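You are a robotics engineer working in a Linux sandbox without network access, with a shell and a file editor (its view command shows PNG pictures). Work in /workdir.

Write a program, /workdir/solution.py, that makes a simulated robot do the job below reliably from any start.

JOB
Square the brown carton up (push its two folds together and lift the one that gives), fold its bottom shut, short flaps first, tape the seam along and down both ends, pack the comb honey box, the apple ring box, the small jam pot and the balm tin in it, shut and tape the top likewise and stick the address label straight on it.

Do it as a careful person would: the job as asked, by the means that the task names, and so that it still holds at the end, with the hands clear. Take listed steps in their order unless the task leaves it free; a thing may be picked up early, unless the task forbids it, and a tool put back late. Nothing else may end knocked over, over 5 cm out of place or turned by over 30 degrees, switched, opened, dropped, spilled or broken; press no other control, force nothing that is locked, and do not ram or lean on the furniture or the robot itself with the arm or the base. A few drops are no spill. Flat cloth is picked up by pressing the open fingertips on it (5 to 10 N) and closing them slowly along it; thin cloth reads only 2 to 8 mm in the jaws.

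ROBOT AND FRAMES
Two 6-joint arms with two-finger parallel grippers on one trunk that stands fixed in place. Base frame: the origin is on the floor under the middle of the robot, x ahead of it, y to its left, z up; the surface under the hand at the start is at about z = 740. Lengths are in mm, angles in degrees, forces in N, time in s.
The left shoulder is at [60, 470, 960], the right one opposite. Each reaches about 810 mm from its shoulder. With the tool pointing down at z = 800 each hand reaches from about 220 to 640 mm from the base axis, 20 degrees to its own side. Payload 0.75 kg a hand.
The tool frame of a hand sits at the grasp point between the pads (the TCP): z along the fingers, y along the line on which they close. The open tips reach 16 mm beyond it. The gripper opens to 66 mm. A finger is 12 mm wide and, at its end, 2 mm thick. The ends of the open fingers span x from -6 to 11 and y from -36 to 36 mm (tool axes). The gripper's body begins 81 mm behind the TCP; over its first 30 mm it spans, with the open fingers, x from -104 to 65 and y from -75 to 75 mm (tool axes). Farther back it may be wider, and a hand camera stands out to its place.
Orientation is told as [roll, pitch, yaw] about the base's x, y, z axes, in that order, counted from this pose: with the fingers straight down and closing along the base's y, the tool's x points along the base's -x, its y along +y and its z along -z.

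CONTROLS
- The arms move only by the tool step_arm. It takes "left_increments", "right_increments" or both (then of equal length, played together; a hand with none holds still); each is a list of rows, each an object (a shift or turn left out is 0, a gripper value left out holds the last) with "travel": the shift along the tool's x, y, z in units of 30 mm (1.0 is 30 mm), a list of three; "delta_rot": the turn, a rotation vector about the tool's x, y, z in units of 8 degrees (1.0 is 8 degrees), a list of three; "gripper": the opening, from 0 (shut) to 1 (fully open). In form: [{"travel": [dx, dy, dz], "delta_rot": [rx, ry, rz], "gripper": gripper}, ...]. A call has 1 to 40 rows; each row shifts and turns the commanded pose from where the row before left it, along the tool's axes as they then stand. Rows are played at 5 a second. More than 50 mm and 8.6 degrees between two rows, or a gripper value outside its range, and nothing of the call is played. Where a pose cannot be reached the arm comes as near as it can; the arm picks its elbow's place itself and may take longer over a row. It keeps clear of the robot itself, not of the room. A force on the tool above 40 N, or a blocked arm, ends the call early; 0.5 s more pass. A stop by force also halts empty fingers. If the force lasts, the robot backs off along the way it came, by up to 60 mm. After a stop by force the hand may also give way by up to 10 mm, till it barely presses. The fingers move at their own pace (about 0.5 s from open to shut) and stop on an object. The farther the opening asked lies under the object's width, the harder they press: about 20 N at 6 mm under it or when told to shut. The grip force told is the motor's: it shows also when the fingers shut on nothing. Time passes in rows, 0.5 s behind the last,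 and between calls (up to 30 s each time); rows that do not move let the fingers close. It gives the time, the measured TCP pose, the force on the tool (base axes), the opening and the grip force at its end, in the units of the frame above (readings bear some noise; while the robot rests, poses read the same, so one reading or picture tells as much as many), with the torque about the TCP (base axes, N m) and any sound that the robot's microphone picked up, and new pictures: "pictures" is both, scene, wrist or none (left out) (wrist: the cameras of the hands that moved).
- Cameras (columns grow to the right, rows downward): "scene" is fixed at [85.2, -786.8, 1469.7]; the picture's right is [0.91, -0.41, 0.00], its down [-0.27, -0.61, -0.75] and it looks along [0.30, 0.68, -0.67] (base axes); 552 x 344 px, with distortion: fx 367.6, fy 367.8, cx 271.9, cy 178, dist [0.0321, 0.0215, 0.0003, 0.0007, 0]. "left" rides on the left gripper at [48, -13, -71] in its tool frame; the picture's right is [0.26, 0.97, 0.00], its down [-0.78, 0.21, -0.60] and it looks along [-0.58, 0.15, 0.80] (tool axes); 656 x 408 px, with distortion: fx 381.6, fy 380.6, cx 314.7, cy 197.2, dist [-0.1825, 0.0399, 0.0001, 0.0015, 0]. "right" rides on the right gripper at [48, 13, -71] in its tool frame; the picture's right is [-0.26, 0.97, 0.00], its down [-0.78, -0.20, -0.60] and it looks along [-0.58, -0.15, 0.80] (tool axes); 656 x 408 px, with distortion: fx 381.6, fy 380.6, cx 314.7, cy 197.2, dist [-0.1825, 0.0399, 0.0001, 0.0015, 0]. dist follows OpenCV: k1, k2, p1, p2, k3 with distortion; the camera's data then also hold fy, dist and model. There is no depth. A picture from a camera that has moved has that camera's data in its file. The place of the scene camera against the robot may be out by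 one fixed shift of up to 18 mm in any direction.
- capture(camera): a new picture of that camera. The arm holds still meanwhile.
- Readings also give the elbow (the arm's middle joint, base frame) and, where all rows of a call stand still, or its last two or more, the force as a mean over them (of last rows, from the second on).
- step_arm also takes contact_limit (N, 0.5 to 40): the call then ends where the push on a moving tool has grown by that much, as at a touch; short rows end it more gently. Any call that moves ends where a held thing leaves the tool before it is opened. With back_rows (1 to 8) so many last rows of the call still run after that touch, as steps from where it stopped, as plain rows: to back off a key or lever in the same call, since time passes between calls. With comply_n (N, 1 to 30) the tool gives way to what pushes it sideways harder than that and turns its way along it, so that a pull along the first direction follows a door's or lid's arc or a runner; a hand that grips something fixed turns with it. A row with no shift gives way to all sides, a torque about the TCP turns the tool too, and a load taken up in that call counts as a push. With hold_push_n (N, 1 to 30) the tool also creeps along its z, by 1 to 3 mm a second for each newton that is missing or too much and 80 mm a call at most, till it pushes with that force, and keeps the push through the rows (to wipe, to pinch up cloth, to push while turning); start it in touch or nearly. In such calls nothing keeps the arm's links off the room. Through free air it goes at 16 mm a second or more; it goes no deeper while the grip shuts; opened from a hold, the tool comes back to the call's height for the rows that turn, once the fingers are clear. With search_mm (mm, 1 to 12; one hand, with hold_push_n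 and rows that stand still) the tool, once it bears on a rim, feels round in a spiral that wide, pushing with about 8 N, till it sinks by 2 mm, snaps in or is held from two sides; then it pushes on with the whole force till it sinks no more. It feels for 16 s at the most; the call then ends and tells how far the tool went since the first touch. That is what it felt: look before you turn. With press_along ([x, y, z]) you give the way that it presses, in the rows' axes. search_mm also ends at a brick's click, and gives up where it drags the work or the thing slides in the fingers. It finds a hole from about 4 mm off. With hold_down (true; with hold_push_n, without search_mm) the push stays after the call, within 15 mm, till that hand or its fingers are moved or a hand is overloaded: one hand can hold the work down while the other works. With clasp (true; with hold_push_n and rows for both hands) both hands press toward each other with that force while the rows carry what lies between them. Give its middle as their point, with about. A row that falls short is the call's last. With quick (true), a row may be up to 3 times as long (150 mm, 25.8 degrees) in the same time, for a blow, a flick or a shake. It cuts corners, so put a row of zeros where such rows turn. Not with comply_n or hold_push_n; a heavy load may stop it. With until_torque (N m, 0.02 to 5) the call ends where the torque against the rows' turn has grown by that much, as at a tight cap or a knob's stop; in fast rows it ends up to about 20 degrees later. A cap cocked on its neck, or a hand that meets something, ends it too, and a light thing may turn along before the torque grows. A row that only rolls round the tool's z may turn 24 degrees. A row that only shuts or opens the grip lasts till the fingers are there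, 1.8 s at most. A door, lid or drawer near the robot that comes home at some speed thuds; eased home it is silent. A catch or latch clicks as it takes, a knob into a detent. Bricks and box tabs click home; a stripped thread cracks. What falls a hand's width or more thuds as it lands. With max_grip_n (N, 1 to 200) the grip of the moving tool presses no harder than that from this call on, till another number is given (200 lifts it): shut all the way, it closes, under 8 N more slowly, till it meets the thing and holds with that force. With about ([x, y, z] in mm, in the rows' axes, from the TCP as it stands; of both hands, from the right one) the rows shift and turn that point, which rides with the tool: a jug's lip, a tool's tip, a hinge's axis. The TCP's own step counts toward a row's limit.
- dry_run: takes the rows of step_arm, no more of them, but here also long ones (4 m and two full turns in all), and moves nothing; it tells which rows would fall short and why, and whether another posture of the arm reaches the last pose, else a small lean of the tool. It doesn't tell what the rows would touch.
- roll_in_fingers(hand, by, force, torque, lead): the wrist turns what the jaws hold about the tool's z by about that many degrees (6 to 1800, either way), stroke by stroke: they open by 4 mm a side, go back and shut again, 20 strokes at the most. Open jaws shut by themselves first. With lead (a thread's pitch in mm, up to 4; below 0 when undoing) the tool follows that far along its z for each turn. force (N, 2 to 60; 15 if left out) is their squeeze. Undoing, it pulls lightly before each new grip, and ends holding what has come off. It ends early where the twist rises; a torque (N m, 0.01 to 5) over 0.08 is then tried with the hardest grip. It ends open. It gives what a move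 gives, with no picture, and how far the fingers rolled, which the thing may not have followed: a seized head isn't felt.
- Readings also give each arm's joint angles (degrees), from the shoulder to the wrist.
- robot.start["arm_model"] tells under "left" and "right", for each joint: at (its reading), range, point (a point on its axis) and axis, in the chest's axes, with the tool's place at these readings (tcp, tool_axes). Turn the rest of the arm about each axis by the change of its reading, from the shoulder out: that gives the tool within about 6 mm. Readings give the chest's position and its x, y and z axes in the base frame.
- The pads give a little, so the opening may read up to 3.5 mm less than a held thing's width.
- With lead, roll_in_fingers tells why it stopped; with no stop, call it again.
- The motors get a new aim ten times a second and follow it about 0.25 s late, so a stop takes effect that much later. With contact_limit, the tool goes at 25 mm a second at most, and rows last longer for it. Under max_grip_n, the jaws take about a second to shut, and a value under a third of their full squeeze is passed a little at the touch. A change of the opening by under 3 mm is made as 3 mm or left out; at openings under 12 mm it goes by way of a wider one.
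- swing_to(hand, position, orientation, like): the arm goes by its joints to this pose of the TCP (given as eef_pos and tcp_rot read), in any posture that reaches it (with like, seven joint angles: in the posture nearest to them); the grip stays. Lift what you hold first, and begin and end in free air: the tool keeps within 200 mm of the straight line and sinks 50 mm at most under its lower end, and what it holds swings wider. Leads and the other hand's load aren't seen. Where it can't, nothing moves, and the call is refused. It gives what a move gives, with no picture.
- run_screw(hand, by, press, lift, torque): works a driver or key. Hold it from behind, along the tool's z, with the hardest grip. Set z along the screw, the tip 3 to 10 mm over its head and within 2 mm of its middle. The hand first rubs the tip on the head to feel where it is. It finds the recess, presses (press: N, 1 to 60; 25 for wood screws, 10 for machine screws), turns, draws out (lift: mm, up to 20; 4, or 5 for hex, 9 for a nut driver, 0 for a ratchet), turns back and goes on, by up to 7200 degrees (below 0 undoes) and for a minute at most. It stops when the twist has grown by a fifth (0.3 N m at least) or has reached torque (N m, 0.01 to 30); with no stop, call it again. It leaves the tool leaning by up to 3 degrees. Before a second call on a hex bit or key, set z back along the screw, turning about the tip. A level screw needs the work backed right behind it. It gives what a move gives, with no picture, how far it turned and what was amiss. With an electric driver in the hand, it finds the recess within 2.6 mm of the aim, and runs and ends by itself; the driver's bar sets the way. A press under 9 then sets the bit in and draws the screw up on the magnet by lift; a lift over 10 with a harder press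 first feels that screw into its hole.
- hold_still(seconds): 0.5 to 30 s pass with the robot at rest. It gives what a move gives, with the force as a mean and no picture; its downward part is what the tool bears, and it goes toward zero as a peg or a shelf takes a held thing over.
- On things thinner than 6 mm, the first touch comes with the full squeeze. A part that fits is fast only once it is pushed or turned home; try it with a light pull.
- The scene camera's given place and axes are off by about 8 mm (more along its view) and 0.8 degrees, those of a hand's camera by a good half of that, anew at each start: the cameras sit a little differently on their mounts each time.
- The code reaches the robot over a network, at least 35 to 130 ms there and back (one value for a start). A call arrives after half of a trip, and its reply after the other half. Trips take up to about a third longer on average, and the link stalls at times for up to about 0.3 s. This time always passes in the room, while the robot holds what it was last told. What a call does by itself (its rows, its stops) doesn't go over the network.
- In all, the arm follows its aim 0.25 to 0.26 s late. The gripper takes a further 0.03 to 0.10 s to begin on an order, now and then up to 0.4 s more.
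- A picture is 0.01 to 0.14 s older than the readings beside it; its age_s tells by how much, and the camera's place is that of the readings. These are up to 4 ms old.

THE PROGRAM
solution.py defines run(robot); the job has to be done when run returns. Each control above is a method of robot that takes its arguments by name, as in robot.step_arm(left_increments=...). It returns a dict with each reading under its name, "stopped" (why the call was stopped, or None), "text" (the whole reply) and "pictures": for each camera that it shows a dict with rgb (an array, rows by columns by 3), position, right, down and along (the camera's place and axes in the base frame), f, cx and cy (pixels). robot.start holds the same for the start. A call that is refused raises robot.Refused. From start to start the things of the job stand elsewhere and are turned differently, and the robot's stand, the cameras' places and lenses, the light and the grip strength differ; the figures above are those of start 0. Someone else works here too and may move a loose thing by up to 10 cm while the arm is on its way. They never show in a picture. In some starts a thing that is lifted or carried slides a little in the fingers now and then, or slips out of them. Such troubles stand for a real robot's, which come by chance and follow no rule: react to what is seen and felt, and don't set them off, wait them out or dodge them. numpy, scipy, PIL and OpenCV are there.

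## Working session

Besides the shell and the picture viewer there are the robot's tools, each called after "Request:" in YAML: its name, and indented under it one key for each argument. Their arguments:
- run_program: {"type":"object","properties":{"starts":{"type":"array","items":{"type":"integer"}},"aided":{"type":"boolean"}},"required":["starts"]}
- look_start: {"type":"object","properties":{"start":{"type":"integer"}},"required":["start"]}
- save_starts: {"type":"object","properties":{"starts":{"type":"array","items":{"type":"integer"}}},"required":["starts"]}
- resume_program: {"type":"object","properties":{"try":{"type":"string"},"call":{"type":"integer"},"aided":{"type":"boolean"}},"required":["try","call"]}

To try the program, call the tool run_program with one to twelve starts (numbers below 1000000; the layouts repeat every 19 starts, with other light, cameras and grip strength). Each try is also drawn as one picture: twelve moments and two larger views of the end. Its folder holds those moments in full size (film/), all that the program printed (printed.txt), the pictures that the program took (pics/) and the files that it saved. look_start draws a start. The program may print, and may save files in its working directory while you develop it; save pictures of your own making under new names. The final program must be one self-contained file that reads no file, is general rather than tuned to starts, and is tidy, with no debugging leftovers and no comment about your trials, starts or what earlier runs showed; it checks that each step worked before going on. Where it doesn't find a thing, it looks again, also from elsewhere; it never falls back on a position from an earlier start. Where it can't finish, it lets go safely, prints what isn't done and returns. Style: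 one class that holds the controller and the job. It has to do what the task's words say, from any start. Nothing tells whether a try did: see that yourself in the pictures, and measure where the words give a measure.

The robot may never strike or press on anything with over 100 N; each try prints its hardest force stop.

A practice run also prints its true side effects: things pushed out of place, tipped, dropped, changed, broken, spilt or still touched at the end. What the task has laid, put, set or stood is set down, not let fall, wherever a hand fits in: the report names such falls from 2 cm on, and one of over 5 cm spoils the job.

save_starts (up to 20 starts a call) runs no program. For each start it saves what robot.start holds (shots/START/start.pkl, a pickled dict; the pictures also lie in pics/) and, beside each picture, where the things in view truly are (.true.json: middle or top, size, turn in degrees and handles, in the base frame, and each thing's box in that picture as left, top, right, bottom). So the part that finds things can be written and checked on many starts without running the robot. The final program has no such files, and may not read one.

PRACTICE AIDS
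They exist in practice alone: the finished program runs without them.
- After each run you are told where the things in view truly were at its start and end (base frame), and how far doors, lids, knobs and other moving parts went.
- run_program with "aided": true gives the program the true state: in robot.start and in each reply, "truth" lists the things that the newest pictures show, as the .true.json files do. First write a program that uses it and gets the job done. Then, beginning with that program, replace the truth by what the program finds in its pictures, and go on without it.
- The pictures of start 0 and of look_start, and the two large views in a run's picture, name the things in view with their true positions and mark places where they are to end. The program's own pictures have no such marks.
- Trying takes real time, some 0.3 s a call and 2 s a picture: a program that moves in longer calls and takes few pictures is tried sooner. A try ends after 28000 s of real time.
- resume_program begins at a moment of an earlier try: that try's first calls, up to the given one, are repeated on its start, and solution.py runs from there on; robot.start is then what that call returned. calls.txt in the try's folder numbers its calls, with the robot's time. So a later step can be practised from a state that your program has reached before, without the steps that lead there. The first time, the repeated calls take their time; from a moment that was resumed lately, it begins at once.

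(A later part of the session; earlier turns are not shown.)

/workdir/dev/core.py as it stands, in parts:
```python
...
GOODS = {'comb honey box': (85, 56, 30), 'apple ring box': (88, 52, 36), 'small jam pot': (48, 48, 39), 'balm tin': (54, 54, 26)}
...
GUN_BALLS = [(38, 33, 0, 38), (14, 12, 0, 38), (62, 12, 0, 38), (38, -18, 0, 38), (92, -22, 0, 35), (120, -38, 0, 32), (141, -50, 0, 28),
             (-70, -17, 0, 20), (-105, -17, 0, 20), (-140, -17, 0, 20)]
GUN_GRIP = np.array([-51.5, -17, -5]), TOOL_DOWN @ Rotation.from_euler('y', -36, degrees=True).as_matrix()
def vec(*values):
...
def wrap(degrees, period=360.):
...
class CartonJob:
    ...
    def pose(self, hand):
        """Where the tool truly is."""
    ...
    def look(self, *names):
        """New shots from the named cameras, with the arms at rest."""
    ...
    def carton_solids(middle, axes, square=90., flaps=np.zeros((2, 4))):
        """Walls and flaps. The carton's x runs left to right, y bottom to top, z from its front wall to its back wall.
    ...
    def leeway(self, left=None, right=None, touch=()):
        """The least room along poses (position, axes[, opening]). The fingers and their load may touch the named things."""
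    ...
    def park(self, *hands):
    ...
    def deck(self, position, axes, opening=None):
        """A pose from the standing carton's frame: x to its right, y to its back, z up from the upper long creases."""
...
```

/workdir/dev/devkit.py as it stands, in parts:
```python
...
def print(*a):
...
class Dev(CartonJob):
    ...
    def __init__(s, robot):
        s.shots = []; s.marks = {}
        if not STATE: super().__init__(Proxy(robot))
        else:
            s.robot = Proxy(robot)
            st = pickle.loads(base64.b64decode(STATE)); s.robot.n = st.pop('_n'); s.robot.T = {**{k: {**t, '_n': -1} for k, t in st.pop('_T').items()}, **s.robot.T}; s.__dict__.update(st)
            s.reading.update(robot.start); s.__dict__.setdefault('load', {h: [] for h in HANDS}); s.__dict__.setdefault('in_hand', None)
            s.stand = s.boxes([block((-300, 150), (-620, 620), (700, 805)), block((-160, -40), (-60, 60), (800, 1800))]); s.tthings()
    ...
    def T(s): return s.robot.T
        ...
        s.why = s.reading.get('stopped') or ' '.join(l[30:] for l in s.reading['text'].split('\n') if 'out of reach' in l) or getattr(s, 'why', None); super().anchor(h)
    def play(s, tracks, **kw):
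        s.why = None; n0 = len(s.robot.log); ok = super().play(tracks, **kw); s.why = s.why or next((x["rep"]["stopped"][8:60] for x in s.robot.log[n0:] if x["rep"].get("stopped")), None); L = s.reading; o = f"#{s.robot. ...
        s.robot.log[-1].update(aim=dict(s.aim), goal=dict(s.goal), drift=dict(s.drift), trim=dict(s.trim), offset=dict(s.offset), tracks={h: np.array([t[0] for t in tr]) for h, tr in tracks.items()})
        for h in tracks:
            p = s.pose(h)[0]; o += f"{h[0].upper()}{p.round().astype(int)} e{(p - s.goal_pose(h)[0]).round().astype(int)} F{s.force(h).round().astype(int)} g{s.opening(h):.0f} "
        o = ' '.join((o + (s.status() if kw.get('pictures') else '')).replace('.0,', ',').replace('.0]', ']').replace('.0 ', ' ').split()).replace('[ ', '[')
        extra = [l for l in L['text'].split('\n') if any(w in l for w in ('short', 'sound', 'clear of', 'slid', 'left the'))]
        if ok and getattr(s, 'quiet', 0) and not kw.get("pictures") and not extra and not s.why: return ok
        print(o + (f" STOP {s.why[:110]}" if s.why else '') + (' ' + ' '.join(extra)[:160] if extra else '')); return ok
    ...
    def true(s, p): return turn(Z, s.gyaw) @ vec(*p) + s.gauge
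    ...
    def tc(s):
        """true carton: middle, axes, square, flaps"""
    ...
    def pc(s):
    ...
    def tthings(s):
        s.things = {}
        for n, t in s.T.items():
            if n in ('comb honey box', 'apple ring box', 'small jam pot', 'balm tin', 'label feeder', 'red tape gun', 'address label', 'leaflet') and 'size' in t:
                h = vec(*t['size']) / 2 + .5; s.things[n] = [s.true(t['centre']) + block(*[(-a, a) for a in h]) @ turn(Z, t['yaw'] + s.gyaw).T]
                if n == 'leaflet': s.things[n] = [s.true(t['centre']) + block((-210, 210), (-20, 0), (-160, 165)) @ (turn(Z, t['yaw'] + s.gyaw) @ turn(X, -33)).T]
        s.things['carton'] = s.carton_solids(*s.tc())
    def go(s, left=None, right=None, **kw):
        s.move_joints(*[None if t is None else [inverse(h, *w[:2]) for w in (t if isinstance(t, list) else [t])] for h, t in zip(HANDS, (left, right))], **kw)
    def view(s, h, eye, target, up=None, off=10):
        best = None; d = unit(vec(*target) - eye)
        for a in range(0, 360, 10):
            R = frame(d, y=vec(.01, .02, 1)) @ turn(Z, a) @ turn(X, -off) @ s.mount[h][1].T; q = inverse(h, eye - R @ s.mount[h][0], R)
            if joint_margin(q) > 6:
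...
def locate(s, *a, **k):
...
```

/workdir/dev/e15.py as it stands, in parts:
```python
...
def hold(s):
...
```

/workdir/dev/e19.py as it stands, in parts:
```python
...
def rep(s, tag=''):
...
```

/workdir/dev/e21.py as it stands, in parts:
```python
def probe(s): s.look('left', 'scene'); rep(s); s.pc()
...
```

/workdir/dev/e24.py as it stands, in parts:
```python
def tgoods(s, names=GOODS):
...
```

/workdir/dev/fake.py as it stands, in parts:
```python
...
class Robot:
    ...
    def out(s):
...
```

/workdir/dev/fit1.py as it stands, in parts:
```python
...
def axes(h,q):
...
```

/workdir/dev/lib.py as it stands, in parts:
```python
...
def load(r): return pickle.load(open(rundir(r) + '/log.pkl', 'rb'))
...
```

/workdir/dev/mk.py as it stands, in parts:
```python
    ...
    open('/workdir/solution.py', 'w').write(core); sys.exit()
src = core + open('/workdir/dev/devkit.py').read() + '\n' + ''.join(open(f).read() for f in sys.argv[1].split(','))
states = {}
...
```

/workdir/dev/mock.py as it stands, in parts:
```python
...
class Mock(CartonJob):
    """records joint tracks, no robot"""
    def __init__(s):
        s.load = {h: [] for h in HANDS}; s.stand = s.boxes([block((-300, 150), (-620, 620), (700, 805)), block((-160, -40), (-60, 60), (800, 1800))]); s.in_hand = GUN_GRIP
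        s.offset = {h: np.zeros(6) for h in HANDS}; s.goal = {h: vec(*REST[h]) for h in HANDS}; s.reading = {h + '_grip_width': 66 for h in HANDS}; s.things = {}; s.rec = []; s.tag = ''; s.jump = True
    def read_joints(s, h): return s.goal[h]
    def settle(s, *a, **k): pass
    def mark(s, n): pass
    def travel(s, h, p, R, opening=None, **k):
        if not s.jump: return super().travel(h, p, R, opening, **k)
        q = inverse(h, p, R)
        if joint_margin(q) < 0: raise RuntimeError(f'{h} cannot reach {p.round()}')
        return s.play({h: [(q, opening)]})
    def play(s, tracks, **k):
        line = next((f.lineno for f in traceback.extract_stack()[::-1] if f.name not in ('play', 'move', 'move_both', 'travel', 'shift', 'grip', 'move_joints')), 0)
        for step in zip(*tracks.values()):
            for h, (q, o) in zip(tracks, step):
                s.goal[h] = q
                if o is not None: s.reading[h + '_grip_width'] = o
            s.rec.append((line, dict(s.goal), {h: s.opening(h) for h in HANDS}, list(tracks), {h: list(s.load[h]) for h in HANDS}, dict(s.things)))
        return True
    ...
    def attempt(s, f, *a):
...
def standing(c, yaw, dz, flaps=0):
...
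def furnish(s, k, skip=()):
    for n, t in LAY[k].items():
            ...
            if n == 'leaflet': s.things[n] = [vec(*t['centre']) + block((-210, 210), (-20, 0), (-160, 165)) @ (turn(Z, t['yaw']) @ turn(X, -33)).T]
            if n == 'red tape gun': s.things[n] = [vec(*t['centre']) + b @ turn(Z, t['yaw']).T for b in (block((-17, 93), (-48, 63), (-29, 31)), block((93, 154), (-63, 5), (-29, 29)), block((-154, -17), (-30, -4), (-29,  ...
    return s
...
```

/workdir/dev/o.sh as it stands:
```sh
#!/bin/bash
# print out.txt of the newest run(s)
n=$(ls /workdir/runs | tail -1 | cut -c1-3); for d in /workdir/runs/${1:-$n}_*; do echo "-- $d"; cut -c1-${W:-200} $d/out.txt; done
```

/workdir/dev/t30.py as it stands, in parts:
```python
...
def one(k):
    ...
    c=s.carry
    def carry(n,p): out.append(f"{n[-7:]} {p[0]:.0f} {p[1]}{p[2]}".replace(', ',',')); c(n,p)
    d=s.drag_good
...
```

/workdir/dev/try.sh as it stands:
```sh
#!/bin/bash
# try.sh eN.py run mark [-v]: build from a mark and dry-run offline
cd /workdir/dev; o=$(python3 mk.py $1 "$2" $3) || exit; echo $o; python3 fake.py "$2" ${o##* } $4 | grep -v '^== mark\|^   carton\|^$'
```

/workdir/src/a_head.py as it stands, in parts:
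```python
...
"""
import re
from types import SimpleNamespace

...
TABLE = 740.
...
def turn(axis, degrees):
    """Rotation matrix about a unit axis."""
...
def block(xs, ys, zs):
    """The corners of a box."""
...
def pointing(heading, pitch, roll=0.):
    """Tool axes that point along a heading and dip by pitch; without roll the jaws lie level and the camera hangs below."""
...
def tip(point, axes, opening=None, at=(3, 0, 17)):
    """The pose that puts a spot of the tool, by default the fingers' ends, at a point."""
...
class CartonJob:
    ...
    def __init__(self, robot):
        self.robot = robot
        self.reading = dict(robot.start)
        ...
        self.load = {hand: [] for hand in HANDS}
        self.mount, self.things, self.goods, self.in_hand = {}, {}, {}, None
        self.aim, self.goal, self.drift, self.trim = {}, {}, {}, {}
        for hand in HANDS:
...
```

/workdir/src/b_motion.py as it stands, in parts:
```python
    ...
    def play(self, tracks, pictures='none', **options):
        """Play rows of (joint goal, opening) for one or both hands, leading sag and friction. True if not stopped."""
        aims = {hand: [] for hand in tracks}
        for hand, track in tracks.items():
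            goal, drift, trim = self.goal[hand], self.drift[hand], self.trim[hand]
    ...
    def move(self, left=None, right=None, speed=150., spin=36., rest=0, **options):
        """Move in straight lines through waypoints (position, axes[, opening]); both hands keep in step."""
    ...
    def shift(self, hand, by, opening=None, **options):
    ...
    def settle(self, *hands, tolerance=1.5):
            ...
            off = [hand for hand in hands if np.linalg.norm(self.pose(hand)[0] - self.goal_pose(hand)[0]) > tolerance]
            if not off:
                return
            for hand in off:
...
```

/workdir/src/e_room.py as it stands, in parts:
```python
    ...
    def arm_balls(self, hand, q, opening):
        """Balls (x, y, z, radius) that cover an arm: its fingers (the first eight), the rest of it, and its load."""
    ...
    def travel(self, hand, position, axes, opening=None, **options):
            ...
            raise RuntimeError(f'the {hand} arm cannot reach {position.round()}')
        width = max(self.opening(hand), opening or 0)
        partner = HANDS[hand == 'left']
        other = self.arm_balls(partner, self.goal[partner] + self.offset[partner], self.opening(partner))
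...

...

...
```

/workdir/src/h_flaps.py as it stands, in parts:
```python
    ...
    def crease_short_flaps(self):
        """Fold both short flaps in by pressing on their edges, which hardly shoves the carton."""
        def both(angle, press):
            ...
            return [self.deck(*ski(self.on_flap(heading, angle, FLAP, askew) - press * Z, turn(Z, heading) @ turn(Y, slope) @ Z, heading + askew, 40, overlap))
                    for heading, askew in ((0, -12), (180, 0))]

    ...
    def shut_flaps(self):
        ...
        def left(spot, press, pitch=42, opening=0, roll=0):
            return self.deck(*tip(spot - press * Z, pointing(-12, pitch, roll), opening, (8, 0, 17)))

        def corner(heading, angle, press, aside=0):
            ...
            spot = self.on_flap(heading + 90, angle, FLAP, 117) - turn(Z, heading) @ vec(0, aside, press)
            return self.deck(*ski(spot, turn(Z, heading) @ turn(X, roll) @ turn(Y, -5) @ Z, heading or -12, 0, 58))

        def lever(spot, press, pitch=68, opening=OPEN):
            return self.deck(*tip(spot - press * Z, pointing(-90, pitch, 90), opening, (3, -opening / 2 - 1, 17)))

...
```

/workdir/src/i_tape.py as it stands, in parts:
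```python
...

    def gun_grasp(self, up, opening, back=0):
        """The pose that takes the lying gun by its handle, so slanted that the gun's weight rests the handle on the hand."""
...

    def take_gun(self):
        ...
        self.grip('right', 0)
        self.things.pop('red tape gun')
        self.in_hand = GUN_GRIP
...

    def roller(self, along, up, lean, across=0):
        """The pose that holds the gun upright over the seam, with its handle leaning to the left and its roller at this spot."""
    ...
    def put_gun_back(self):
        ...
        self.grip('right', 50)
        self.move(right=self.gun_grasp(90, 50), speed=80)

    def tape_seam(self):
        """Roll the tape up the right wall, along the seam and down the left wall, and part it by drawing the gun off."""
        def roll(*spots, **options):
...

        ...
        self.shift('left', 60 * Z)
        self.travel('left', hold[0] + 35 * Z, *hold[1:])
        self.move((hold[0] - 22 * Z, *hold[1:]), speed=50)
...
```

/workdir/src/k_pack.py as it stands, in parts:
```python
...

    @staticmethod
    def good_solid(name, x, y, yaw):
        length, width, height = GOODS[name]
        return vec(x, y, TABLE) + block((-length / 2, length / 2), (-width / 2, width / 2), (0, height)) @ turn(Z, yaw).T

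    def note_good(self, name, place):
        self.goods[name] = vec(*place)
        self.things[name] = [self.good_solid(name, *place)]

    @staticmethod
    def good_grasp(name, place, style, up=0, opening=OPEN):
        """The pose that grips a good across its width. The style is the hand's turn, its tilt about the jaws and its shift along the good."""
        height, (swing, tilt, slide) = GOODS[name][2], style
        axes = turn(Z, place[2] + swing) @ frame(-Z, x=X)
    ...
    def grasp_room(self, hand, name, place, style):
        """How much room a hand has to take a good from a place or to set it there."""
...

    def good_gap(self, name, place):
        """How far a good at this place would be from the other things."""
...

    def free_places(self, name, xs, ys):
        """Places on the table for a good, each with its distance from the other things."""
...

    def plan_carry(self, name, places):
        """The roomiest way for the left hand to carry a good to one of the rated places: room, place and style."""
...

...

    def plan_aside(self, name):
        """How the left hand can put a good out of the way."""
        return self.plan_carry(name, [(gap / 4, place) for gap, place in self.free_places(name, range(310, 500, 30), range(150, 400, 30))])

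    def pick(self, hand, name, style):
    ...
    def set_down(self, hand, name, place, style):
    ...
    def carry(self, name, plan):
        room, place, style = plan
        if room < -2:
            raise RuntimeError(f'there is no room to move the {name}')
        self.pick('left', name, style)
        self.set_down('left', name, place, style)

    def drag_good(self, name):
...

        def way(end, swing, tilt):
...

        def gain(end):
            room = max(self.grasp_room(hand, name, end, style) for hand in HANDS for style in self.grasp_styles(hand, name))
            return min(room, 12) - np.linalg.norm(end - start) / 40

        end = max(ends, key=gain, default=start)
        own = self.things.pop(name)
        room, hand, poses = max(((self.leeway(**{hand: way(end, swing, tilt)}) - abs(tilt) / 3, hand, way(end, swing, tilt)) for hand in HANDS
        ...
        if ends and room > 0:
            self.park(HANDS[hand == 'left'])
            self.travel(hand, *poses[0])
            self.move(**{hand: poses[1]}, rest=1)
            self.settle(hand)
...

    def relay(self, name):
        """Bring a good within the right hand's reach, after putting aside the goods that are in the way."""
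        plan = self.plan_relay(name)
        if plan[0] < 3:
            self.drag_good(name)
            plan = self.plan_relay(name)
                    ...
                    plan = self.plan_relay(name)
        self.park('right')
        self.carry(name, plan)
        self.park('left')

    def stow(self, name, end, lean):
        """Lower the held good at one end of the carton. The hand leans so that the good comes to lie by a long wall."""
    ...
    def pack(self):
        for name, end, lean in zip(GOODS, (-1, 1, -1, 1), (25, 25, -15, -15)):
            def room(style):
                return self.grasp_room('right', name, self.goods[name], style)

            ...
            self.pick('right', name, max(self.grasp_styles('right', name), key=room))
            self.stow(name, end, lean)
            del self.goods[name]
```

```bash
cd /workdir; python3 - <<'E'
p='src/k_pack.py'; s=open(p).read()
a=s.index('    @staticmethod\n    def grasp_styles'); b=s.index('    def good_gap(')
s=s[:a]+'''    @staticmethod
    def grasp_styles(name):
        boxy = GOODS[name][0] > GOODS[name][1]
        return [(swing, tilt, slide) for swing in range(0, 360, 180 if boxy else 15) for tilt in (0, 12, -12, 24, -24, 36, -36)
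                for slide in ((-3, -18, 12, -32, 26) if boxy else (0,))]

    def stowing_grasp(self, name, place):
        """The right hand's roomiest upright grip on a good, the only kind that fits into the carton: room and style."""
        boxy = GOODS[name][0] > GOODS[name][1]
        return max((min(15, self.grasp_room('right', name, place, style)) - abs(wrap(place[2] + style[0] - 40)) / 200, style)
                   for style in ((swing, 0, -12 * boxy) for swing in range(0, 360, 180 if boxy else 30)))

'''+s[b:]
a=s.index('    def plan_carry('); b=s.index('    def plan_aside(')
s=s[:a]+'''    def rated_grasps(self, name, place):
        """The grips on a good, best first: room, hand and style."""
        return sorted(((min(10, self.grasp_room(hand, name, place, style)) - abs(style[1]) / 30 - abs(style[2] + 3) / 8, hand, style)
                       for hand in HANDS for style in self.grasp_styles(name)), reverse=True)

    def plan_carry(self, name, places):
        """The roomiest way to carry a good to one of the rated places: room, hand, place and style."""
        best = -np.inf, None, None, None
        for pick_room, hand, style in self.rated_grasps(name, self.goods[name])[:8]:
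            for rating, (x, y, yaw) in sorted(places, reverse=True)[:20]:
                for spin in range(0, 360, 180 if GOODS[name][0] > GOODS[name][1] else 45):
                    if min(pick_room, rating) > best[0]:
                        room = min(pick_room, rating, self.grasp_room(hand, name, (x, y, yaw + spin), style))
                        best = max(best, (room, hand, (x, y, yaw + spin), style), key=lambda plan: plan[0])
        return best

    def plan_relay(self, name):
        """How to bring a good to where the right hand can grip it upright."""
        return self.plan_carry(name, [(min(gap, self.stowing_grasp(name, place)[0]), place)
                                      for gap, place in self.free_places(name, range(295, 420, 20), range(-45, 70, 15))])

'''+s[b:]
s=s.replace('''"""How the left hand can put a good out of the way."""''','''"""How to put a good out of the way."""''')
s=s.replace('''        room, place, style = plan
''','''        room, hand, place, style = plan
''').replace('''        self.pick('left', name, style)
        self.set_down('left', name, place, style)''','''        self.park(HANDS[hand == 'left'])
        self.pick(hand, name, style)
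        self.set_down(hand, name, place, style)''')
s=s.replace('''        def gain(end):
            room = max(self.grasp_room(hand, name, end, style) for hand in HANDS for style in self.grasp_styles(hand, name))
            return min(room, 12) - np.linalg.norm(end - start) / 40

        end = max(ends, key=gain, default=start)
''','''        end = max(ends, key=lambda end: self.rated_grasps(name, end)[0][0] - np.linalg.norm(end - start) / 40, default=start)
''').replace("        self.park('right')\n        self.carry(name, plan)\n        self.park('left')\n","        self.carry(name, plan)\n")
a=s.index("            def room(style):"); b=s.index("            self.stow(name, end, lean)")
s=s[:a]+'''            if self.stowing_grasp(name, self.goods[name])[0] < 3:
                self.relay(name)
            self.park('left')
            self.pick('right', name, self.stowing_grasp(name, self.goods[name])[1])
'''+s[b:]
s=s.replace("        if plan[0] < 3:\n            self.drag_good","        if plan[0] < 1:\n            self.drag_good")
open(p,'w').write(s)
E
cd dev; python3 mk.py; sed -i 's/{p\[1\]}{p\[2\]}/{p[1][0]}{p[2]}{p[3]}/' t30.py;  OMP_NUM_THREADS=1 python3 t30.py 2,5,15,16,18; ./try.sh e19.py,e24.py 042_start18 laid | tail -20
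cat > e25.py <<'E'
def exp(s):
    s.show = ''; s.quiet = True; tgoods(s); t = time.process_time()
    s.pack(); print(time.process_time() - t); s.park('right'); s.locate(); s.mark('packed')
E
./try.sh e19.py,e24.py,e25.py 043_start18 over | tail -20
```

```text
2 4s ney box 10 l(295,30,40)(180,0,-3) | ing box 10 l(295,30,40)(0,0,-3) | jam pot 10 l(295,15,0)(345,0,0) | alm tin 2 r(295,15,0)(345,-24,0)
5 7s ney box 2 r(295,0,40)(180,12,-3) | ing box 10 l(295,30,40)(180,0,-3) | jam pot 10 l(295,15,0)(345,0,0) | alm tin 10 l(295,15,0)(330,0,0)
15 5s ing box 3 l(295,30,40)(180,12,-3) | jam pot 10 l(295,15,0)(345,0,0) | alm tin 10 l(295,15,0)(330,0,0)
16 5s drag [ 30.3 -17.5   0. ] | ney box 10 r(295,0,160)(180,0,-3) | ing box 10 l(295,30,40)(180,0,-3) | jam pot 10 l(295,15,45)(300,0,0) | alm tin 9 l(295,15,0)(240,-12,0)
18 7s drag [-30.3  17.5   0. ] | ing box 10 l(295,30,40)(180,-12,-3) | jam pot 10 l(295,15,0)(345,0,0) | alm tin 10 l(295,15,0)(345,0,0)
/workdir/runs/042_start18 call 116
  held 0.0 0.1 [  9.7   5.5 104. ] 0
  in [('oney box', array([-226.,  -13.,  -89.]), 0)]
  held 0.0 0.0 [  5.   21.6 108.2] 0
  held 0.0 0.1 [ 92.6  68.9 107.7] 0
  in [('oney box', array([-226.,  -13.,  -89.]), 0), ('ring box', array([-219.,   99.,  -86.]), 0)]
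  held 0.0 0.0 [  3.2  -5.3 104.7] 0
  held 0.0 0.1 [ 194.9 -108.1  114. ] 0
  in [('oney box', array([-226.,  -13.,  -89.]), 0), ('ring box', array([-219.,   99.,  -86.]), 0), (' jam pot', array([-382.,  168.,  -85.]), 0)]
  held 0.0 0.0 [  5.3   1.9 101.5] 0
  held 0.0 0.1 [  69.8 -110.6  109.4] 0
  in [('oney box', array([-226.,  -13.,  -89.]), 0), ('ring box', array([-219.,   99.,  -86.]), 0), (' jam pot', array([-382.,  168.,  -85.]), 0), ('balm tin', array([-361.,   46.,  -91.]), 0)]
9.442614938
/workdir/runs/043_start18 call 127
  held 0.0 0.0 [  9.7   5.5 104. ] 0
  in [('oney box', array([-230.,  -11.,  -89.]), 0)]
  held 0.0 0.0 [  5.   21.6 108.2] 0
  held 0.0 0.0 [ 92.6  68.9 107.7] 0
  in [('oney box', array([-230.,  -11.,  -89.]), 0), ('ring box', array([-222.,  102.,  -86.]), 0)]
  held 0.0 0.0 [  3.2  -5.3 104.7] 0
  held 0.0 0.0 [ 167.5 -141.4  114.4] 0
  in [('oney box', array([-230.,  -11.,  -89.]), 0), ('ring box', array([-222.,  102.,  -86.]), 0), (' jam pot', array([-385.,  171.,  -85.]), 0)]
  held 0.0 0.0 [  5.3   1.9 101.5] 0
  held 0.0 0.0 [  60.  -133.9  109.1] 0
  in [('oney box', array([-230.,  -11.,  -89.]), 0), ('ring box', array([-222.,  102.,  -86.]), 0), (' jam pot', array([-385.,  171.,  -85.]), 0), ('balm tin', array([-364.,   49.,  -91.]), 0)]
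9.842735235
```

Request:
resume_program:
  try: "043_start18"
  call: 127
  aided: true

```text
start 18: the program ran to its end; ended at 661 s after 142 calls; force stops 0; side effects: none; picture: runs/044_start18/film.png
truly, at the start (base frame, mm): brown carton middle [358.0, -195.0, 742.0], turned -90.0 degrees; comb honey box middle [299.0, 5.0, 755.0], turned -4.0 degrees; brown carton inside top [313.0, -195.0, 828.0], turned -90.0 degrees; apple ring box middle [407.0, 37.0, 758.0], turned -71.0 degrees; small jam pot middle [415.0, 214.0, 759.0], turned 76.0 degrees; balm tin middle [308.0, 152.0, 753.0], turned 162.0 degrees; address label middle [503.0, 50.0, 815.0], turned -90.0 degrees; label feeder middle [529.0, 50.0, 777.0], turned -90.0 degrees; brown carton left wall middle [358.0, -160.0, 749.0], turned to 2.0 degrees (shut 90.0, open 0.0); brown carton back wall middle [358.0, -365.0, 752.0], turned to 178.0 degrees (shut 90.0, open 0.0); brown carton left bottom flap middle [268.0, -160.0, 749.0], turned to 0.0 degrees (shut 90.0, open 0.0); brown carton front bottom flap middle [264.0, -195.0, 742.0], turned to 0.0 degrees (shut 90.0, open 0.0); brown carton back bottom flap middle [264.0, -365.0, 752.0], turned to 0.0 degrees (shut 90.0, open 0.0); brown carton left top flap middle [448.0, -160.0, 749.0], turned to 0.0 degrees (shut 90.0, open 0.0); brown carton front top flap middle [452.0, -195.0, 742.0], turned to 0.0 degrees (shut 90.0, open 0.0); brown carton back top flap middle [452.0, -365.0, 752.0], turned to 0.0 degrees (shut 90.0, open 0.0)
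truly, at the end (base frame, mm): brown carton middle [472.0, -177.0, 792.0], turned -69.0 degrees; comb honey box middle [414.0, -139.0, 762.0], turned 110.0 degrees; brown carton inside top [390.0, -208.0, 748.0], turned -69.0 degrees; apple ring box middle [458.0, -241.0, 765.0], turned -67.0 degrees; small jam pot middle [340.0, -177.0, 767.0], turned 82.0 degrees; balm tin middle [376.0, -259.0, 760.0], turned -100.0 degrees; address label middle [503.0, 50.0, 815.0], turned -90.0 degrees; brown carton right top flap middle [433.0, -320.0, 882.0], turned to 0.0 degrees (shut 90.0, open 0.0); brown carton back top flap middle [309.0, -235.0, 887.0], turned to 1.2 degrees (shut 90.0, open 0.0); brown carton front top flap middle [472.0, -177.0, 886.0], turned to 0.3 degrees (shut 90.0, open 0.0); brown carton right wall middle [433.0, -321.0, 793.0], turned to 90.9 degrees (shut 90.0, open 0.0); brown carton left top flap middle [347.0, -92.0, 882.0], turned to -0.0 degrees (shut 90.0, open 0.0); brown carton back wall middle [308.0, -236.0, 793.0], turned to 89.1 degrees (shut 90.0, open 0.0); brown carton right bottom flap middle [418.0, -280.0, 746.0], turned to 89.7 degrees (shut 90.0, open 0.0); brown carton back bottom flap middle [348.0, -221.0, 742.0], turned to 89.9 degrees (shut 90.0, open 0.0); label feeder middle [529.0, 50.0, 777.0], turned -90.0 degrees
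truly, parts that move: brown carton left wall turns from 90 (shut) to 0 (open) degrees: 2 at the start, 2 to 90.9 on the way, 90.9 at the end; brown carton back wall turns from 90 (shut) to 0 (open) degrees: 178 at the start, 89.1 to 178 on the way, 89.1 at the end; brown carton left bottom flap turns from 90 (shut) to 0 (open) degrees: 0 at the start, 0 to 89.8 on the way, 89.7 at the end; brown carton front bottom flap turns from 90 (shut) to 0 (open) degrees: 0 at the start, 0 to 90.1 on the way, 90 at the end; brown carton back bottom flap turns from 90 (shut) to 0 (open) degrees: 0 at the start, 0 to 89.9 on the way, 89.9 at the end; brown carton left top flap turns from 90 (shut) to 0 (open) degrees: 0 at the start, 0 to 0 on the way, -0 at the end; brown carton front top flap turns from 90 (shut) to 0 (open) degrees: 0 at the start, -2.4 to 0.3 on the way, 0.3 at the end; brown carton back top flap turns from 90 (shut) to 0 (open) degrees: 0 at the start, 0 to 1.3 on the way, 1.2 at the end
```

```bash
cd /workdir; dev/o.sh | grep -v '^   carton' | cut -c1-190
```

```text
-- /workdir/runs/044_start18
#129 354s R[278 3 846] e[-6 -1 0] F[-6 -11 2] g66
  moved comb honey box [0. 0. 0.] (0, 0, -12)
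#138 367s R[283 3 844] e[0 -1 -2] F[0 -1 -8] g55
  held 55.4 9.1 [12.3  1.   8.7] 0
#145 386s R[408 -155 781] e[-1 0 -1] F[-5 -5 2] g55
#147 393s R[406 -158 974] e[-2 -2 0] F[0 0 -7] g66
#148 394s L[331 202 1105] e[-1 3 8] F[0 -1 0] g56 R[407 -158 974] e[-2 -2 0] F[0 0 -5] g66
  in [('oney box', array([-55.,  46., -82.]), 0)]
#158 422s L[375 48 854] e[1 -2 2] F[7 -8 -1] g66
  moved apple ring box [ 5.4 -4.4  1. ] (180, -12, -3)
#167 435s L[381 45 849] e[1 1 -3] F[0 -1 -6] g51
  held 51.4 7.4 [ 2.6 -0.   7.1] 0
#175 458s R[280 22 851] e[-6 0 0] F[-6 -12 1] g66
  moved apple ring box [0.6 2.9 0.7] (0, 0, -12)
#184 471s R[287 23 850] e[0 -2 -1] F[-1 -1 -6] g51
  held 51.4 8.2 [11.7 -0.1 12. ] 0
#190 486s R[436 -235 786] e[-1 -1 -1] F[-5 -4 4] g51
#192 492s R[434 -236 975] e[-3 -1 1] F[0 0 -6] g64
#193 493s L[329 202 1098] e[-3 3 1] F[2 -2 0] g66 R[434 -236 976] e[-3 -1 2] F[-1 0 -6] g64
  in [('oney box', array([-54.,  46., -82.]), 0), ('ring box', array([ 56.,  49., -79.]), 0)]
#196 501s L[414 211 851] e[1 -1 -3] F[1 -1 4] g66
  moved small jam pot [0. 0. 0.] (345, 0, 0)
#205 515s L[412 209 852] e[0 -2 -2] F[0 0 -7] g45
  held 45.2 7.9 [ 0.8 -0.3 13.6] 0
#213 538s R[312 -1 852] e[-3 -1 -2] F[-6 -11 1] g64
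  moved small jam pot [-0.5  0.8  0. ] (30, 0, 0)
#222 552s R[312 1 851] e[-2 0 -3] F[1 0 -6] g45
  held 45.2 8.5 [ 2.1  0.6 10.2] 0
#227 569s R[344 -179 785] e[-2 -1 -1] F[3 2 3] g45
#229 575s R[344 -181 975] e[-2 -2 1] F[-1 -1 -7] g60
#230 576s L[331 202 1099] e[-1 3 2] F[2 -2 1] g66 R[344 -181 975] e[-2 -2 1] F[-1 -1 -4] g60
  in [('oney box', array([-55.,  46., -82.]), 0), ('ring box', array([ 56.,  48., -79.]), 0), (' jam pot', array([-45., -36., -77.]), 0)]
#233 584s L[307 149 844] e[2 -1 -2] F[0 1 3] g66
  moved balm tin [0. 0. 0.] (345, 0, 0)
#241 596s L[308 150 845] e[3 0 -1] F[0 0 -7] g52
  held 52.4 8.2 [-1.1  0.6 11.4] 0
#249 621s R[313 -1 846] e[-2 -1 0] F[2 3 4] g66
  moved balm tin [-2.5  0.8  0. ] (30, 0, 0)
#258 635s R[314 0 846] e[1 -1 0] F[0 2 -5] g51
  held 51.0 8.7 [0.4 0.6 7.6] 0
#264 649s R[375 -257 778] e[0 0 -1] F[2 1 2] g51
#266 656s R[374 -258 974] e[-1 0 0] F[-1 -1 -5] g66
#267 657s L[332 204 1099] e[0 5 2] F[1 -1 0] g66 R[374 -258 974] e[-1 0 0] F[0 0 -5] g66
  in [('oney box', array([-54.,  46., -82.]), 0), ('ring box', array([ 56.,  52., -79.]), 0), (' jam pot', array([-45., -36., -77.]), 0), ('balm tin', array([ 44., -31., -84.]), 0)]
10.408633767000001
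#269 661s L[332 204 1099] e[0 5 2] F[1 -1 0] g66 R[380 -356 1126] e[-3 -3 1] F[8 3 6] g66
== mark packed at call 269
```

```bash
cd /workdir/dev; cat e21.py e22.py | head -40; cat > t32.py <<'E'
from mock import *
Mock.probe=lambda s:None
for c,yaw in (((385,-205),-70),((370,-195),-70),((385,-205),-62),((370,-190),-62),((400,-215),-76)):
  for dz in (927,844):
    s=furnish(standing(c,yaw,dz),18,list(GOODS)+['red tape gun'] if dz<900 else ['red tape gun']); s.in_hand=None
    print(c,yaw,dz,'crease',s.attempt(s.crease_short_flaps)); print('   shut',s.attempt(s.shut_flaps))
    s.in_hand=GUN_GRIP; s.load['right'] = [(*(vec(*ball[:3]) - GUN_GRIP[0]) @ GUN_GRIP[1], ball[3]) for ball in GUN_BALLS]
    print('   tape',s.attempt(s.tape_seam))
E
python3 t32.py; grep -n "def tape_seam\|def shut_flaps\|def crease_short" core.py
```

```text
def probe(s): s.look('left', 'scene'); rep(s); s.pc()
Dev.probe = probe
def exp(s):
    s.show = ''; s.quiet = True; gunpose(s)
    s.take_gun(); s.mark('gun'); s.tape_seam(); s.look('left', 'scene'); s.mark('taped'); s.park('left'); s.put_gun_back(); s.look('left', 'right', 'scene'); print(s.gun, s.tpose('red tape gun')[0]); s.mark('back')
def exp(s):
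    s.show = 'C'; s.quiet = True; s.locate()
    s.lay_down(vec(410, -215)); s.park('left'); s.look('left', 'scene'); s.pc(); s.mark('laid'); s.stand_up(vec(385, -205)); s.grip('right', 40); s.shift('right', 80 * Z); s.park('right'); s.locate(); s.mark('over')
    s.view('right', vec(480, -480, 930), vec(427, -321, 790)); s.view('left', vec(300, 80, 960), vec(343, -88, 790)); s.mark('end')
(385, -205) -70 927 crease apart=10@831 rlim=11@830 llim=11@831 lq5=13@831
   shut apart=0@858 rlim=2@860 lq5=11@862
   tape rlim=6@909 apart=9@923 llim=9@925 lq5=14@923
(385, -205) -70 844 crease llim=6@831 apart=10@831 lq5=11@831 rlim=13@830
   shut apart=0@858 llim=10@859 lq5=10@868
   tape llabel fee=-10@925 laddress l=-1@925 llim=1@925 rq5=2@909 apart=9@923 lq5=11@923
(370, -195) -70 927 crease apart=10@831 lq5=12@832 rlim=12@830 llim=13@831
   shut apart=0@858 rlim=3@860 lq5=9@868
   tape apart=9@923 lq5=12@923 llim=13@925 rlim=13@909
(370, -195) -70 844 crease llim=6@831 apart=10@831 lq5=10@832 rlim=15@830
   shut apart=0@858 llim=6@859 lq5=10@868
   tape llabel fee=-10@925 laddress l=-8@925 rq5=5@909 llim=6@925 apart=9@923 lq5=10@923
(385, -205) -62 927 crease llim=1@831 lq5=3@832 rlim=5@830 apart=10@831
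   shut rlim=-0@860 llim=-0@859 apart=0@858 lq5=1@862
   tape FAIL right cannot reach [ 444. -306. 1162.] @[915, 14]
(385, -205) -62 844 crease llim=-3@831 lq5=1@831 rlim=8@830 apart=10@831
   shut FAIL the left arm cannot reach [ 315. -157.  945.] @[858, 282]
   tape FAIL the right arm cannot reach [ 457. -330. 1005.] @[916, 909]
(370, -190) -62 927 crease llim=-1@831 lq5=1@832 rlim=7@830 apart=10@831
   shut FAIL the left arm cannot reach [ 300. -142.  999.] @[859, 282]
   tape FAIL the right arm cannot reach [ 438. -307. 1112.] @[916, 909]
(370, -190) -62 844 crease FAIL the left arm cannot reach [303. -94. 945.] @[830, 282]
   shut FAIL the left arm cannot reach [ 300. -142.  945.] @[858, 282]
   tape rq5=-3@909 laddress l=-2@925 lq5=8@923 llim=9@925 rlim=10@909
(400, -215) -76 927 crease FAIL the left arm cannot reach [ 381. -190.  939.] @[831, 287]
   shut FAIL left cannot reach [ 413. -117. 1056.] @[852, 14]
   tape apart=3@909 llim=3@925 rq3=7@909 rlim=15@909
(400, -215) -76 844 crease FAIL the left arm cannot reach [ 381. -191.  838.] @[831, 287]
   shut apart=0@858 llim=9@861
   tape FAIL the left arm cannot reach [ 454. -117.  842.] @[925, 282]
821:    def crease_short_flaps(self):
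835:    def shut_flaps(self):
906:    def tape_seam(self):
```

```bash
cd /workdir; python3 - <<'E'
def sub(p, *pairs):
    s=open(p).read()
    for a,b in zip(pairs[::2],pairs[1::2]):
        assert a in s,(p,a); s=s.replace(a,b)
    open(p,'w').write(s)
open('dev/ed.py','w').write('''def sub(p, *pairs):
    p = '/workdir/src/' + p; s = open(p).read()
    for a, b in zip(pairs[::2], pairs[1::2]):
        assert a in s, (p, a); s = s.replace(a, b)
    open(p, 'w').write(s)
def cut(p, a, b, new):
    p = '/workdir/src/' + p; s = open(p).read(); i = s.index(a); j = s.index(b, i + 1) if b else len(s)
    open(p, 'w').write(s[:i] + new + s[j:])
''')
E
cd dev; python3 - <<'E'
from ed import *
sub('a_head.py','import re\n','import copy\nimport re\n',
 "self.mount, self.things, self.goods, self.in_hand = {}, {}, {}, None","self.mount, self.things, self.goods, self.in_hand, self.rehearsal = {}, {}, {}, None, None")
sub('b_motion.py',"        aims = {hand: [] for hand in tracks}\n","        if self.rehearsal:\n            return self.rehearse_rows(tracks)\n        aims = {hand: [] for hand in tracks}\n",
 "            if not off:\n","            if not off or self.rehearsal:\n")
sub('e_room.py',"        width = max(self.opening(hand), opening or 0)\n","        if self.rehearsal:\n            return self.play({hand: [(goal - self.offset[hand], opening)]})\n        width = max(self.opening(hand), opening or 0)\n",
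"    def travel(",'''    def rehearse_rows(self, tracks):
        """Follow rows in thought alone, and note the least room that each arm has on them."""
        obstacles, least = self.obstacles(*self.rehearsal.touch), dict.fromkeys(tracks, np.inf)
        for step in list(zip(*tracks.values()))[::-2][::-1]:
            for hand, (q, opening) in zip(tracks, step):
                self.goal[hand] = q
                self.reading[hand + '_grip_width'] = self.opening(hand) if opening is None else opening
            joints = {hand: self.goal[hand] + self.offset[hand] for hand in HANDS}
            balls = {hand: self.arm_balls(hand, joints[hand], self.opening(hand)) for hand in HANDS}
            for hand in tracks:
                least[hand] = min(least[hand], self.room(joints[hand], balls[hand], obstacles, balls[HANDS[hand == 'left']]))
        self.rehearsal.rooms += least.values()
        return True

    def rehearse(self, action, style, touch):
        """Go through an action on a copy of the job that moves nothing. Gives how cramped it is and its least room."""
        twin = copy.copy(self)
        twin.goal, twin.things, twin.goods, twin.load, twin.reading = map(dict, (self.goal, self.things, self.goods, self.load, self.reading))
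        twin.rehearsal = SimpleNamespace(touch=touch, rooms=[])
        try:
            getattr(twin, action.__name__)(*style)
        except RuntimeError:
            return 1e9 - len(twin.rehearsal.rooms), -np.inf
        return np.exp(-np.maximum(twin.rehearsal.rooms, -40) / 3).sum(), min(twin.rehearsal.rooms)

    def best_style(self, action, *choices, touch=('carton',)):
        """The values that leave an action the most room, one from each list of choices; earlier ones are preferred."""
        known = {}

        def cost(picks):
            if picks not in known:
                known[picks] = self.rehearse(action, [row[pick] for row, pick in zip(choices, picks)], touch)
            return known[picks][0] + .02 * sum(picks)

        picks = (0,) * len(choices)
        for index in list(range(len(choices))) * 3:
            picks = min((picks[:index] + (pick,) + picks[index + 1:] for pick in range(len(choices[index]))), key=cost)
        return known[picks][1], [row[pick] for row, pick in zip(choices, picks)]

    def perform(self, action, *choices, **options):
        """Do an action in the style that leaves it the most room."""
        room, style = self.best_style(action, *choices, **options)
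        if room < -8:
            raise RuntimeError('there is no room to ' + action.__name__.replace('_', ' '))
        return action(*style)

    def travel(''')
sub('h_flaps.py',"def crease_short_flaps(self):","def crease_short_flaps(self, left_skew, right_skew):","((0, -12), (180, 0))","((0, left_skew), (180, right_skew))",
 "def shut_flaps(self):","def shut_flaps(self, left_skew, lever_skew, right_skew):","pointing(-12, pitch, roll)","pointing(left_skew, pitch, roll)",
 "heading or -12, 0, 58","heading + (right_skew if heading else left_skew), 0, 58","pointing(-90, pitch, 90), opening","pointing(lever_skew - 90, pitch, 90), opening")
cut('i_tape.py',"    def tape_seam(",None,'''    def roll(self, *spots, **options):
        return self.move(right=[self.roller(*spot) for spot in spots], **options)

    def start_tape(self, lean):
        """Roll the tape up the right wall and along the seam as far as the left hand, which holds the flaps."""
        self.travel('right', *self.roller(165, 45, lean + 12))
        self.roll((152, -42, lean), rest=1)
        self.settle('right')
        self.probe()
        self.roll((114, -42, lean), (118, -12, lean), speed=30)
        self.probe()
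        self.roll((140, -2, lean + 1), (138, 18, lean + 4), (124, 26, lean + 5), (110, 22, lean + 5), (110, 2, lean + 3), (0, 2, 15), speed=40)
        self.probe()
        self.shift('left', 60 * Z)

    def end_tape(self, heading, pitch, spin, along, lean):
        """With the left hand pressing the carton down, roll on and down the left wall, and part the tape by drawing the gun off."""
        self.travel('left', *self.deck(*tip(vec(along, 68, 37), pointing(heading, pitch, spin), 0)))
        self.shift('left', -57 * Z, speed=50)
        self.probe()
        self.roll((-60, 2, 18), (-112, 4, 28), (-122, 22, 34), (-142, 18, 40), (-150, -5, 45), (-150, -20, lean), speed=40)
        self.roll((-116, -20, lean), (-116, -58, lean), speed=30)
        self.probe()
        self.roll((-148, -56, lean), (-148, -10, 42), (-142, 30, 32), (-110, 110, 15), speed=60)
        self.shift('left', 70 * Z)

    def close_end(self):
        skews = (-12, -17, -7, -22, -27, 7, 12, 17, 22), (0, 6, -6, 12, -12, 18, -18)
        self.perform(self.crease_short_flaps, *skews)
        self.locate()
        self.perform(self.shut_flaps, skews[0], (0, 4, -4, 8, -8), skews[1])
        self.locate()
        self.take_gun()
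        self.perform(self.start_tape, (12, 16, 8, 20, 4, 24))
        self.perform(self.end_tape, (-25, -15, -35, -45, -55), (25, 35, 15, 45), (0, -60, 60, -120, -90, -30), (-70, -55, -40), (49, 45, 53))
        self.park('left')
        self.put_gun_back()
''')
sub('i_tape.py',"        self.move(right=self.gun_grasp(90, 50), speed=80)\n","        self.move(right=self.gun_grasp(90, 50), speed=80)\n        self.note_gun(self.gun)\n",
"self.things.pop('red tape gun')","self.things.pop('tape gun')",
"    def gun_grasp(",'''    def note_gun(self, place):
        self.gun = vec(*place)
        parts = block((-17, 93), (-48, 63), (0, 60)), block((93, 154), (-63, 5), (0, 58)), block((-154, -17), (-30, -4), (0, 49))
        self.things['tape gun'] = [vec(*place[:2], TABLE) + part @ turn(Z, place[2]).T for part in parts]

    def gun_grasp(''')
s=open('mock.py').read()
s=s.replace("s.jump = True\n","s.jump = True; s.rehearsal = None; s.goods = {}\n").replace("    def play(s, tracks, **k):\n","    def play(s, tracks, **k):\n        if s.rehearsal: return s.rehearse_rows(tracks)\n").replace("if n == 'red tape gun': s.things[n] =","if n == 'red tape gun': del s.things[n]; s.things['tape gun'] =")
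open('mock.py','w').write(s)
s=open('devkit.py').read()
s=s.replace("s.__dict__.setdefault('in_hand', None)","s.__dict__.setdefault('in_hand', None); s.rehearsal = None").replace("    def play(s, tracks, **kw):\n","    def play(s, tracks, **kw):\n        if s.rehearsal: return s.rehearse_rows(tracks)\n")
s=s.replace("        s.things['carton'] = s.carton_solids(*s.tc())\n","        s.things['carton'] = s.carton_solids(*s.tc())\n        if s.things.pop('red tape gun', None) and not s.in_hand: t = s.T['red tape gun']; s.note_gun((*s.true(t['centre'])[:2], t['yaw'] + s.gyaw))\n        for n in GOODS:\n            if n in s.things and s.T[n]['foot_top_z'][0] > 744: del s.things[n]\n    def best_style(s, action, *c, **k):\n        t = time.process_time(); r = super().best_style(action, *c, **k); print(f'  {action.__name__} room {r[0]:.0f} {r[1]} {time.process_time() - t:.1f}s'); return r\n")
open('devkit.py','w').write(s)
s=open('e21.py').read().replace("def probe(s): s.look('left', 'scene'); rep(s); s.pc()","def probe(s):\n    if not s.rehearsal: s.look('left', 'scene'); rep(s); s.pc()"); open('e21.py','w').write(s)
E
python3 mk.py; cat > t32.py <<'E'
from mock import *
from multiprocessing import Pool
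Mock.probe=Mock.locate=Mock.take_gun=Mock.put_gun_back=lambda s:None
def one(a):
    c,yaw,dz=a; out=[]
    s=furnish(standing(c,yaw,dz),18,list(GOODS)+['red tape gun'] if dz<900 else ['red tape gun']); s.in_hand=None
    def perform(action,*ch):
        if 'tape' in action.__name__: s.in_hand=GUN_GRIP; s.load['right'] = [(*(vec(*ball[:3]) - GUN_GRIP[0]) @ GUN_GRIP[1], ball[3]) for ball in GUN_BALLS]
        r,st=s.best_style(action,*ch); out.append(f'{action.__name__[:5]} {r:.0f} {st}'.replace(', ',','))
        if r>-99: action(*st)
    s.perform=perform; t=time.time(); s.close_end()
    return f'{a} {time.time()-t:.0f}s '+' | '.join(out)
for l in Pool(2).map(one,[(c,yaw,dz) for dz in (927,844) for c,yaw in (((385,-205),-70),((370,-195),-70),((385,-205),-62),((370,-190),-62),((385,-205),-78),((370,-190),-78),((400,-215),-76),((360,-220),-70),((410,-180),-70))]): print(l)
E
OMP_NUM_THREADS=1 python3 t32.py
```

```text
((385, -205), -70, 927) 3s creas 9 [-17,0] | shut_ 3 [-17,-8,0] | start 9 [16] | end_t 9 [-35,25,-60,-70,49]
((370, -195), -70, 927) 2s creas 11 [-17,0] | shut_ 5 [-17,-8,0] | start 9 [12] | end_t 5 [-45,25,0,-70,49]
((385, -205), -62, 927) 3s creas 8 [22,-6] | shut_ 0 [-27,-8,-6] | start 6 [24] | end_t 12 [-45,25,0,-70,49]
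((370, -190), -62, 927) 2s creas 7 [17,0] | shut_ 2 [-27,-8,0] | start 6 [20] | end_t 17 [-45,25,0,-70,49]
((385, -205), -78, 927) 1s creas 9 [-7,-6] | shut_ 6 [-12,-8,0] | start 10 [12] | end_t -inf [-25,25,0,-70,49]
((370, -190), -78, 927) 2s creas 11 [-17,0] | shut_ 8 [-12,-8,0] | start 10 [12] | end_t -inf [-25,25,0,-70,49]
((400, -215), -76, 927) 2s creas -0 [7,0] | shut_ 4 [-7,-8,0] | start 12 [12] | end_t 3 [-25,15,-60,-70,45]
((360, -220), -70, 927) 3s creas 8 [-17,0] | shut_ 7 [-17,-8,0] | start 9 [16] | end_t 11 [-35,25,-60,-70,49]
((410, -180), -70, 927) 1s creas 11 [-17,0] | shut_ -inf [-12,0,0] | start -24 [12] | end_t -1 [-35,25,-60,-70,45]
((385, -205), -70, 844) 3s creas 5 [-12,0] | shut_ 12 [-17,-8,0] | start 9 [20] | end_t -1 [-35,25,-30,-70,45]
((370, -195), -70, 844) 2s creas 9 [-17,0] | shut_ 10 [-22,-4,0] | start 8 [16] | end_t -2 [-45,35,0,-70,49]
((385, -205), -62, 844) 2s creas 5 [17,0] | shut_ 12 [-27,-8,-6] | start 6 [24] | end_t 5 [-45,35,0,-70,49]
((370, -190), -62, 844) 2s creas 8 [22,-6] | shut_ 14 [-27,-8,0] | start 6 [24] | end_t 10 [-45,35,-60,-70,49]
((385, -205), -78, 844) 2s creas 4 [-7,-6] | shut_ 11 [-12,-8,0] | start 11 [12] | end_t -22 [-25,15,0,-70,45]
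((370, -190), -78, 844) 3s creas 9 [-12,0] | shut_ 14 [-12,-8,0] | start 11 [12] | end_t -3 [-25,25,-60,-40,45]
((400, -215), -76, 844) 2s creas -3 [-7,-6] | shut_ 9 [-12,-8,0] | start 11 [16] | end_t -18 [-15,15,-90,-70,45]
((360, -220), -70, 844) 3s creas 3 [-17,0] | shut_ 12 [-17,-8,0] | start 9 [20] | end_t 1 [-35,15,0,-70,45]
((410, -180), -70, 844) 3s creas 8 [-12,-6] | shut_ 11 [-17,-8,0] | start 9 [20] | end_t -1 [-35,25,-30,-70,45]
```

```bash
cd /workdir/dev; python3 - <<'E'
from ed import *
sub('i_tape.py',"    def end_tape(self, heading, pitch, spin, along, lean):",'''    def holds(self):
        """The roomiest poses in which the left hand can press on the far long flap while the gun goes by."""
        poses = [self.deck(*tip(vec(along, 68, 2), pointing(heading, pitch, spin), 0)) for along in (-70, -45, -20)
                 for heading in range(-60, 1, 10) for pitch in (15, 25, 35, 45) for spin in range(-180, 180, 30)]
        guns = [self.roller(*spot) for spot in ((-60, 2, 18), (-112, 4, 28), (-142, 18, 40), (-148, -56, 49))]
        return sorted(poses, key=lambda pose: -self.leeway([(pose[0] + up * Z, *pose[1:]) for up in (35, -22)], guns, ['carton']))[:10]

    def end_tape(self, hold, lean):''',
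"self.travel('left', *self.deck(*tip(vec(along, 68, 37), pointing(heading, pitch, spin), 0)))","self.travel('left', hold[0] + 35 * Z, *hold[1:])",
"(-25, -15, -35, -45, -55), (25, 35, 15, 45), (0, -60, 60, -120, -90, -30), (-70, -55, -40), (49, 45, 53))","self.holds(), (49, 45, 53))")
s=open('t32.py').read().replace("{r:.0f} {st}'","{r:.0f} {st if action.__name__[0]!=\"e\" else [((st[0][0]-s.carton.middle)@s.carton.axes[:,0]).round(), np.degrees(np.arcsin(-st[0][1][2,2])).round(), st[1]]}'").replace("' | '.join(out)","' | '.join(out[3:]).replace('np.float64','')"); open('t32.py','w').write(s)
s=open('devkit.py').read().replace("room {r[0]:.0f} {r[1]} ","room {r[0]:.0f} {[x for x in r[1] if np.isscalar(x)]} "); open('devkit.py','w').write(s)
E
python3 mk.py; OMP_NUM_THREADS=1 python3 t32.py; cat > e26.py <<'E'
def exp(s):
    s.show = ''; s.quiet = True; s.locate(); c = s.perform
    def perform(a, *k): c(a, *k); s.mark(a.__name__)
    Dev.perform = lambda s, a, *k: perform(a, *k)
    s.close_end(); s.park('right'); s.locate(); s.mark('closed')
    s.view('right', vec(480, -480, 930), vec(427, -321, 790)); s.view('left', vec(300, 80, 960), vec(343, -88, 790)); s.mark('end')
E
./try.sh e19.py,e21.py,e26.py 044_start18 packed | grep -v roller | tail
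```

```text
((385, -205), -70, 927) 4s end_t 12 [(-84.0),(15.0),49]
((370, -195), -70, 927) 4s end_t 12 [(-84.0),(15.0),49]
((385, -205), -62, 927) 5s end_t 15 [(-82.0),(25.0),49]
((370, -190), -62, 927) 4s end_t 18 [(-81.0),(15.0),49]
((385, -205), -78, 927) 3s end_t -inf [(-85.0),(15.0),49]
((370, -190), -78, 927) 3s end_t -inf [(-85.0),(15.0),49]
((400, -215), -76, 927) 2s end_t -2 [(-86.0),(15.0),45]
((360, -220), -70, 927) 4s end_t 12 [(-84.0),(15.0),49]
((410, -180), -70, 927) 3s end_t -1 [(-84.0),(15.0),45]
((385, -205), -70, 844) 4s end_t -2 [(-58.0),(25.0),49]
((370, -195), -70, 844) 4s end_t 3 [(-80.0),(35.0),49]
((385, -205), -62, 844) 4s end_t 8 [(-80.0),(35.0),49]
((370, -190), -62, 844) 4s end_t 10 [(-80.0),(35.0),49]
((385, -205), -78, 844) 3s end_t -10 [(-83.0),(25.0),49]
((370, -190), -78, 844) 4s end_t -19 [(-83.0),(15.0),45]
((400, -215), -76, 844) 3s end_t -10 [(-83.0),(25.0),49]
((360, -220), -70, 844) 4s end_t 4 [(-83.0),(15.0),45]
((410, -180), -70, 844) 4s end_t -3 [(-83.0),(35.0),49]
/workdir/runs/044_start18 call 269
  crease_short_flaps room 4 [-12, -6] 0.4s
  shut_flaps room 12 [-17, -8, 0] 1.8s
  start_tape room 9 [20] 0.1s
  end_tape room -6 [53] 0.2s
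```

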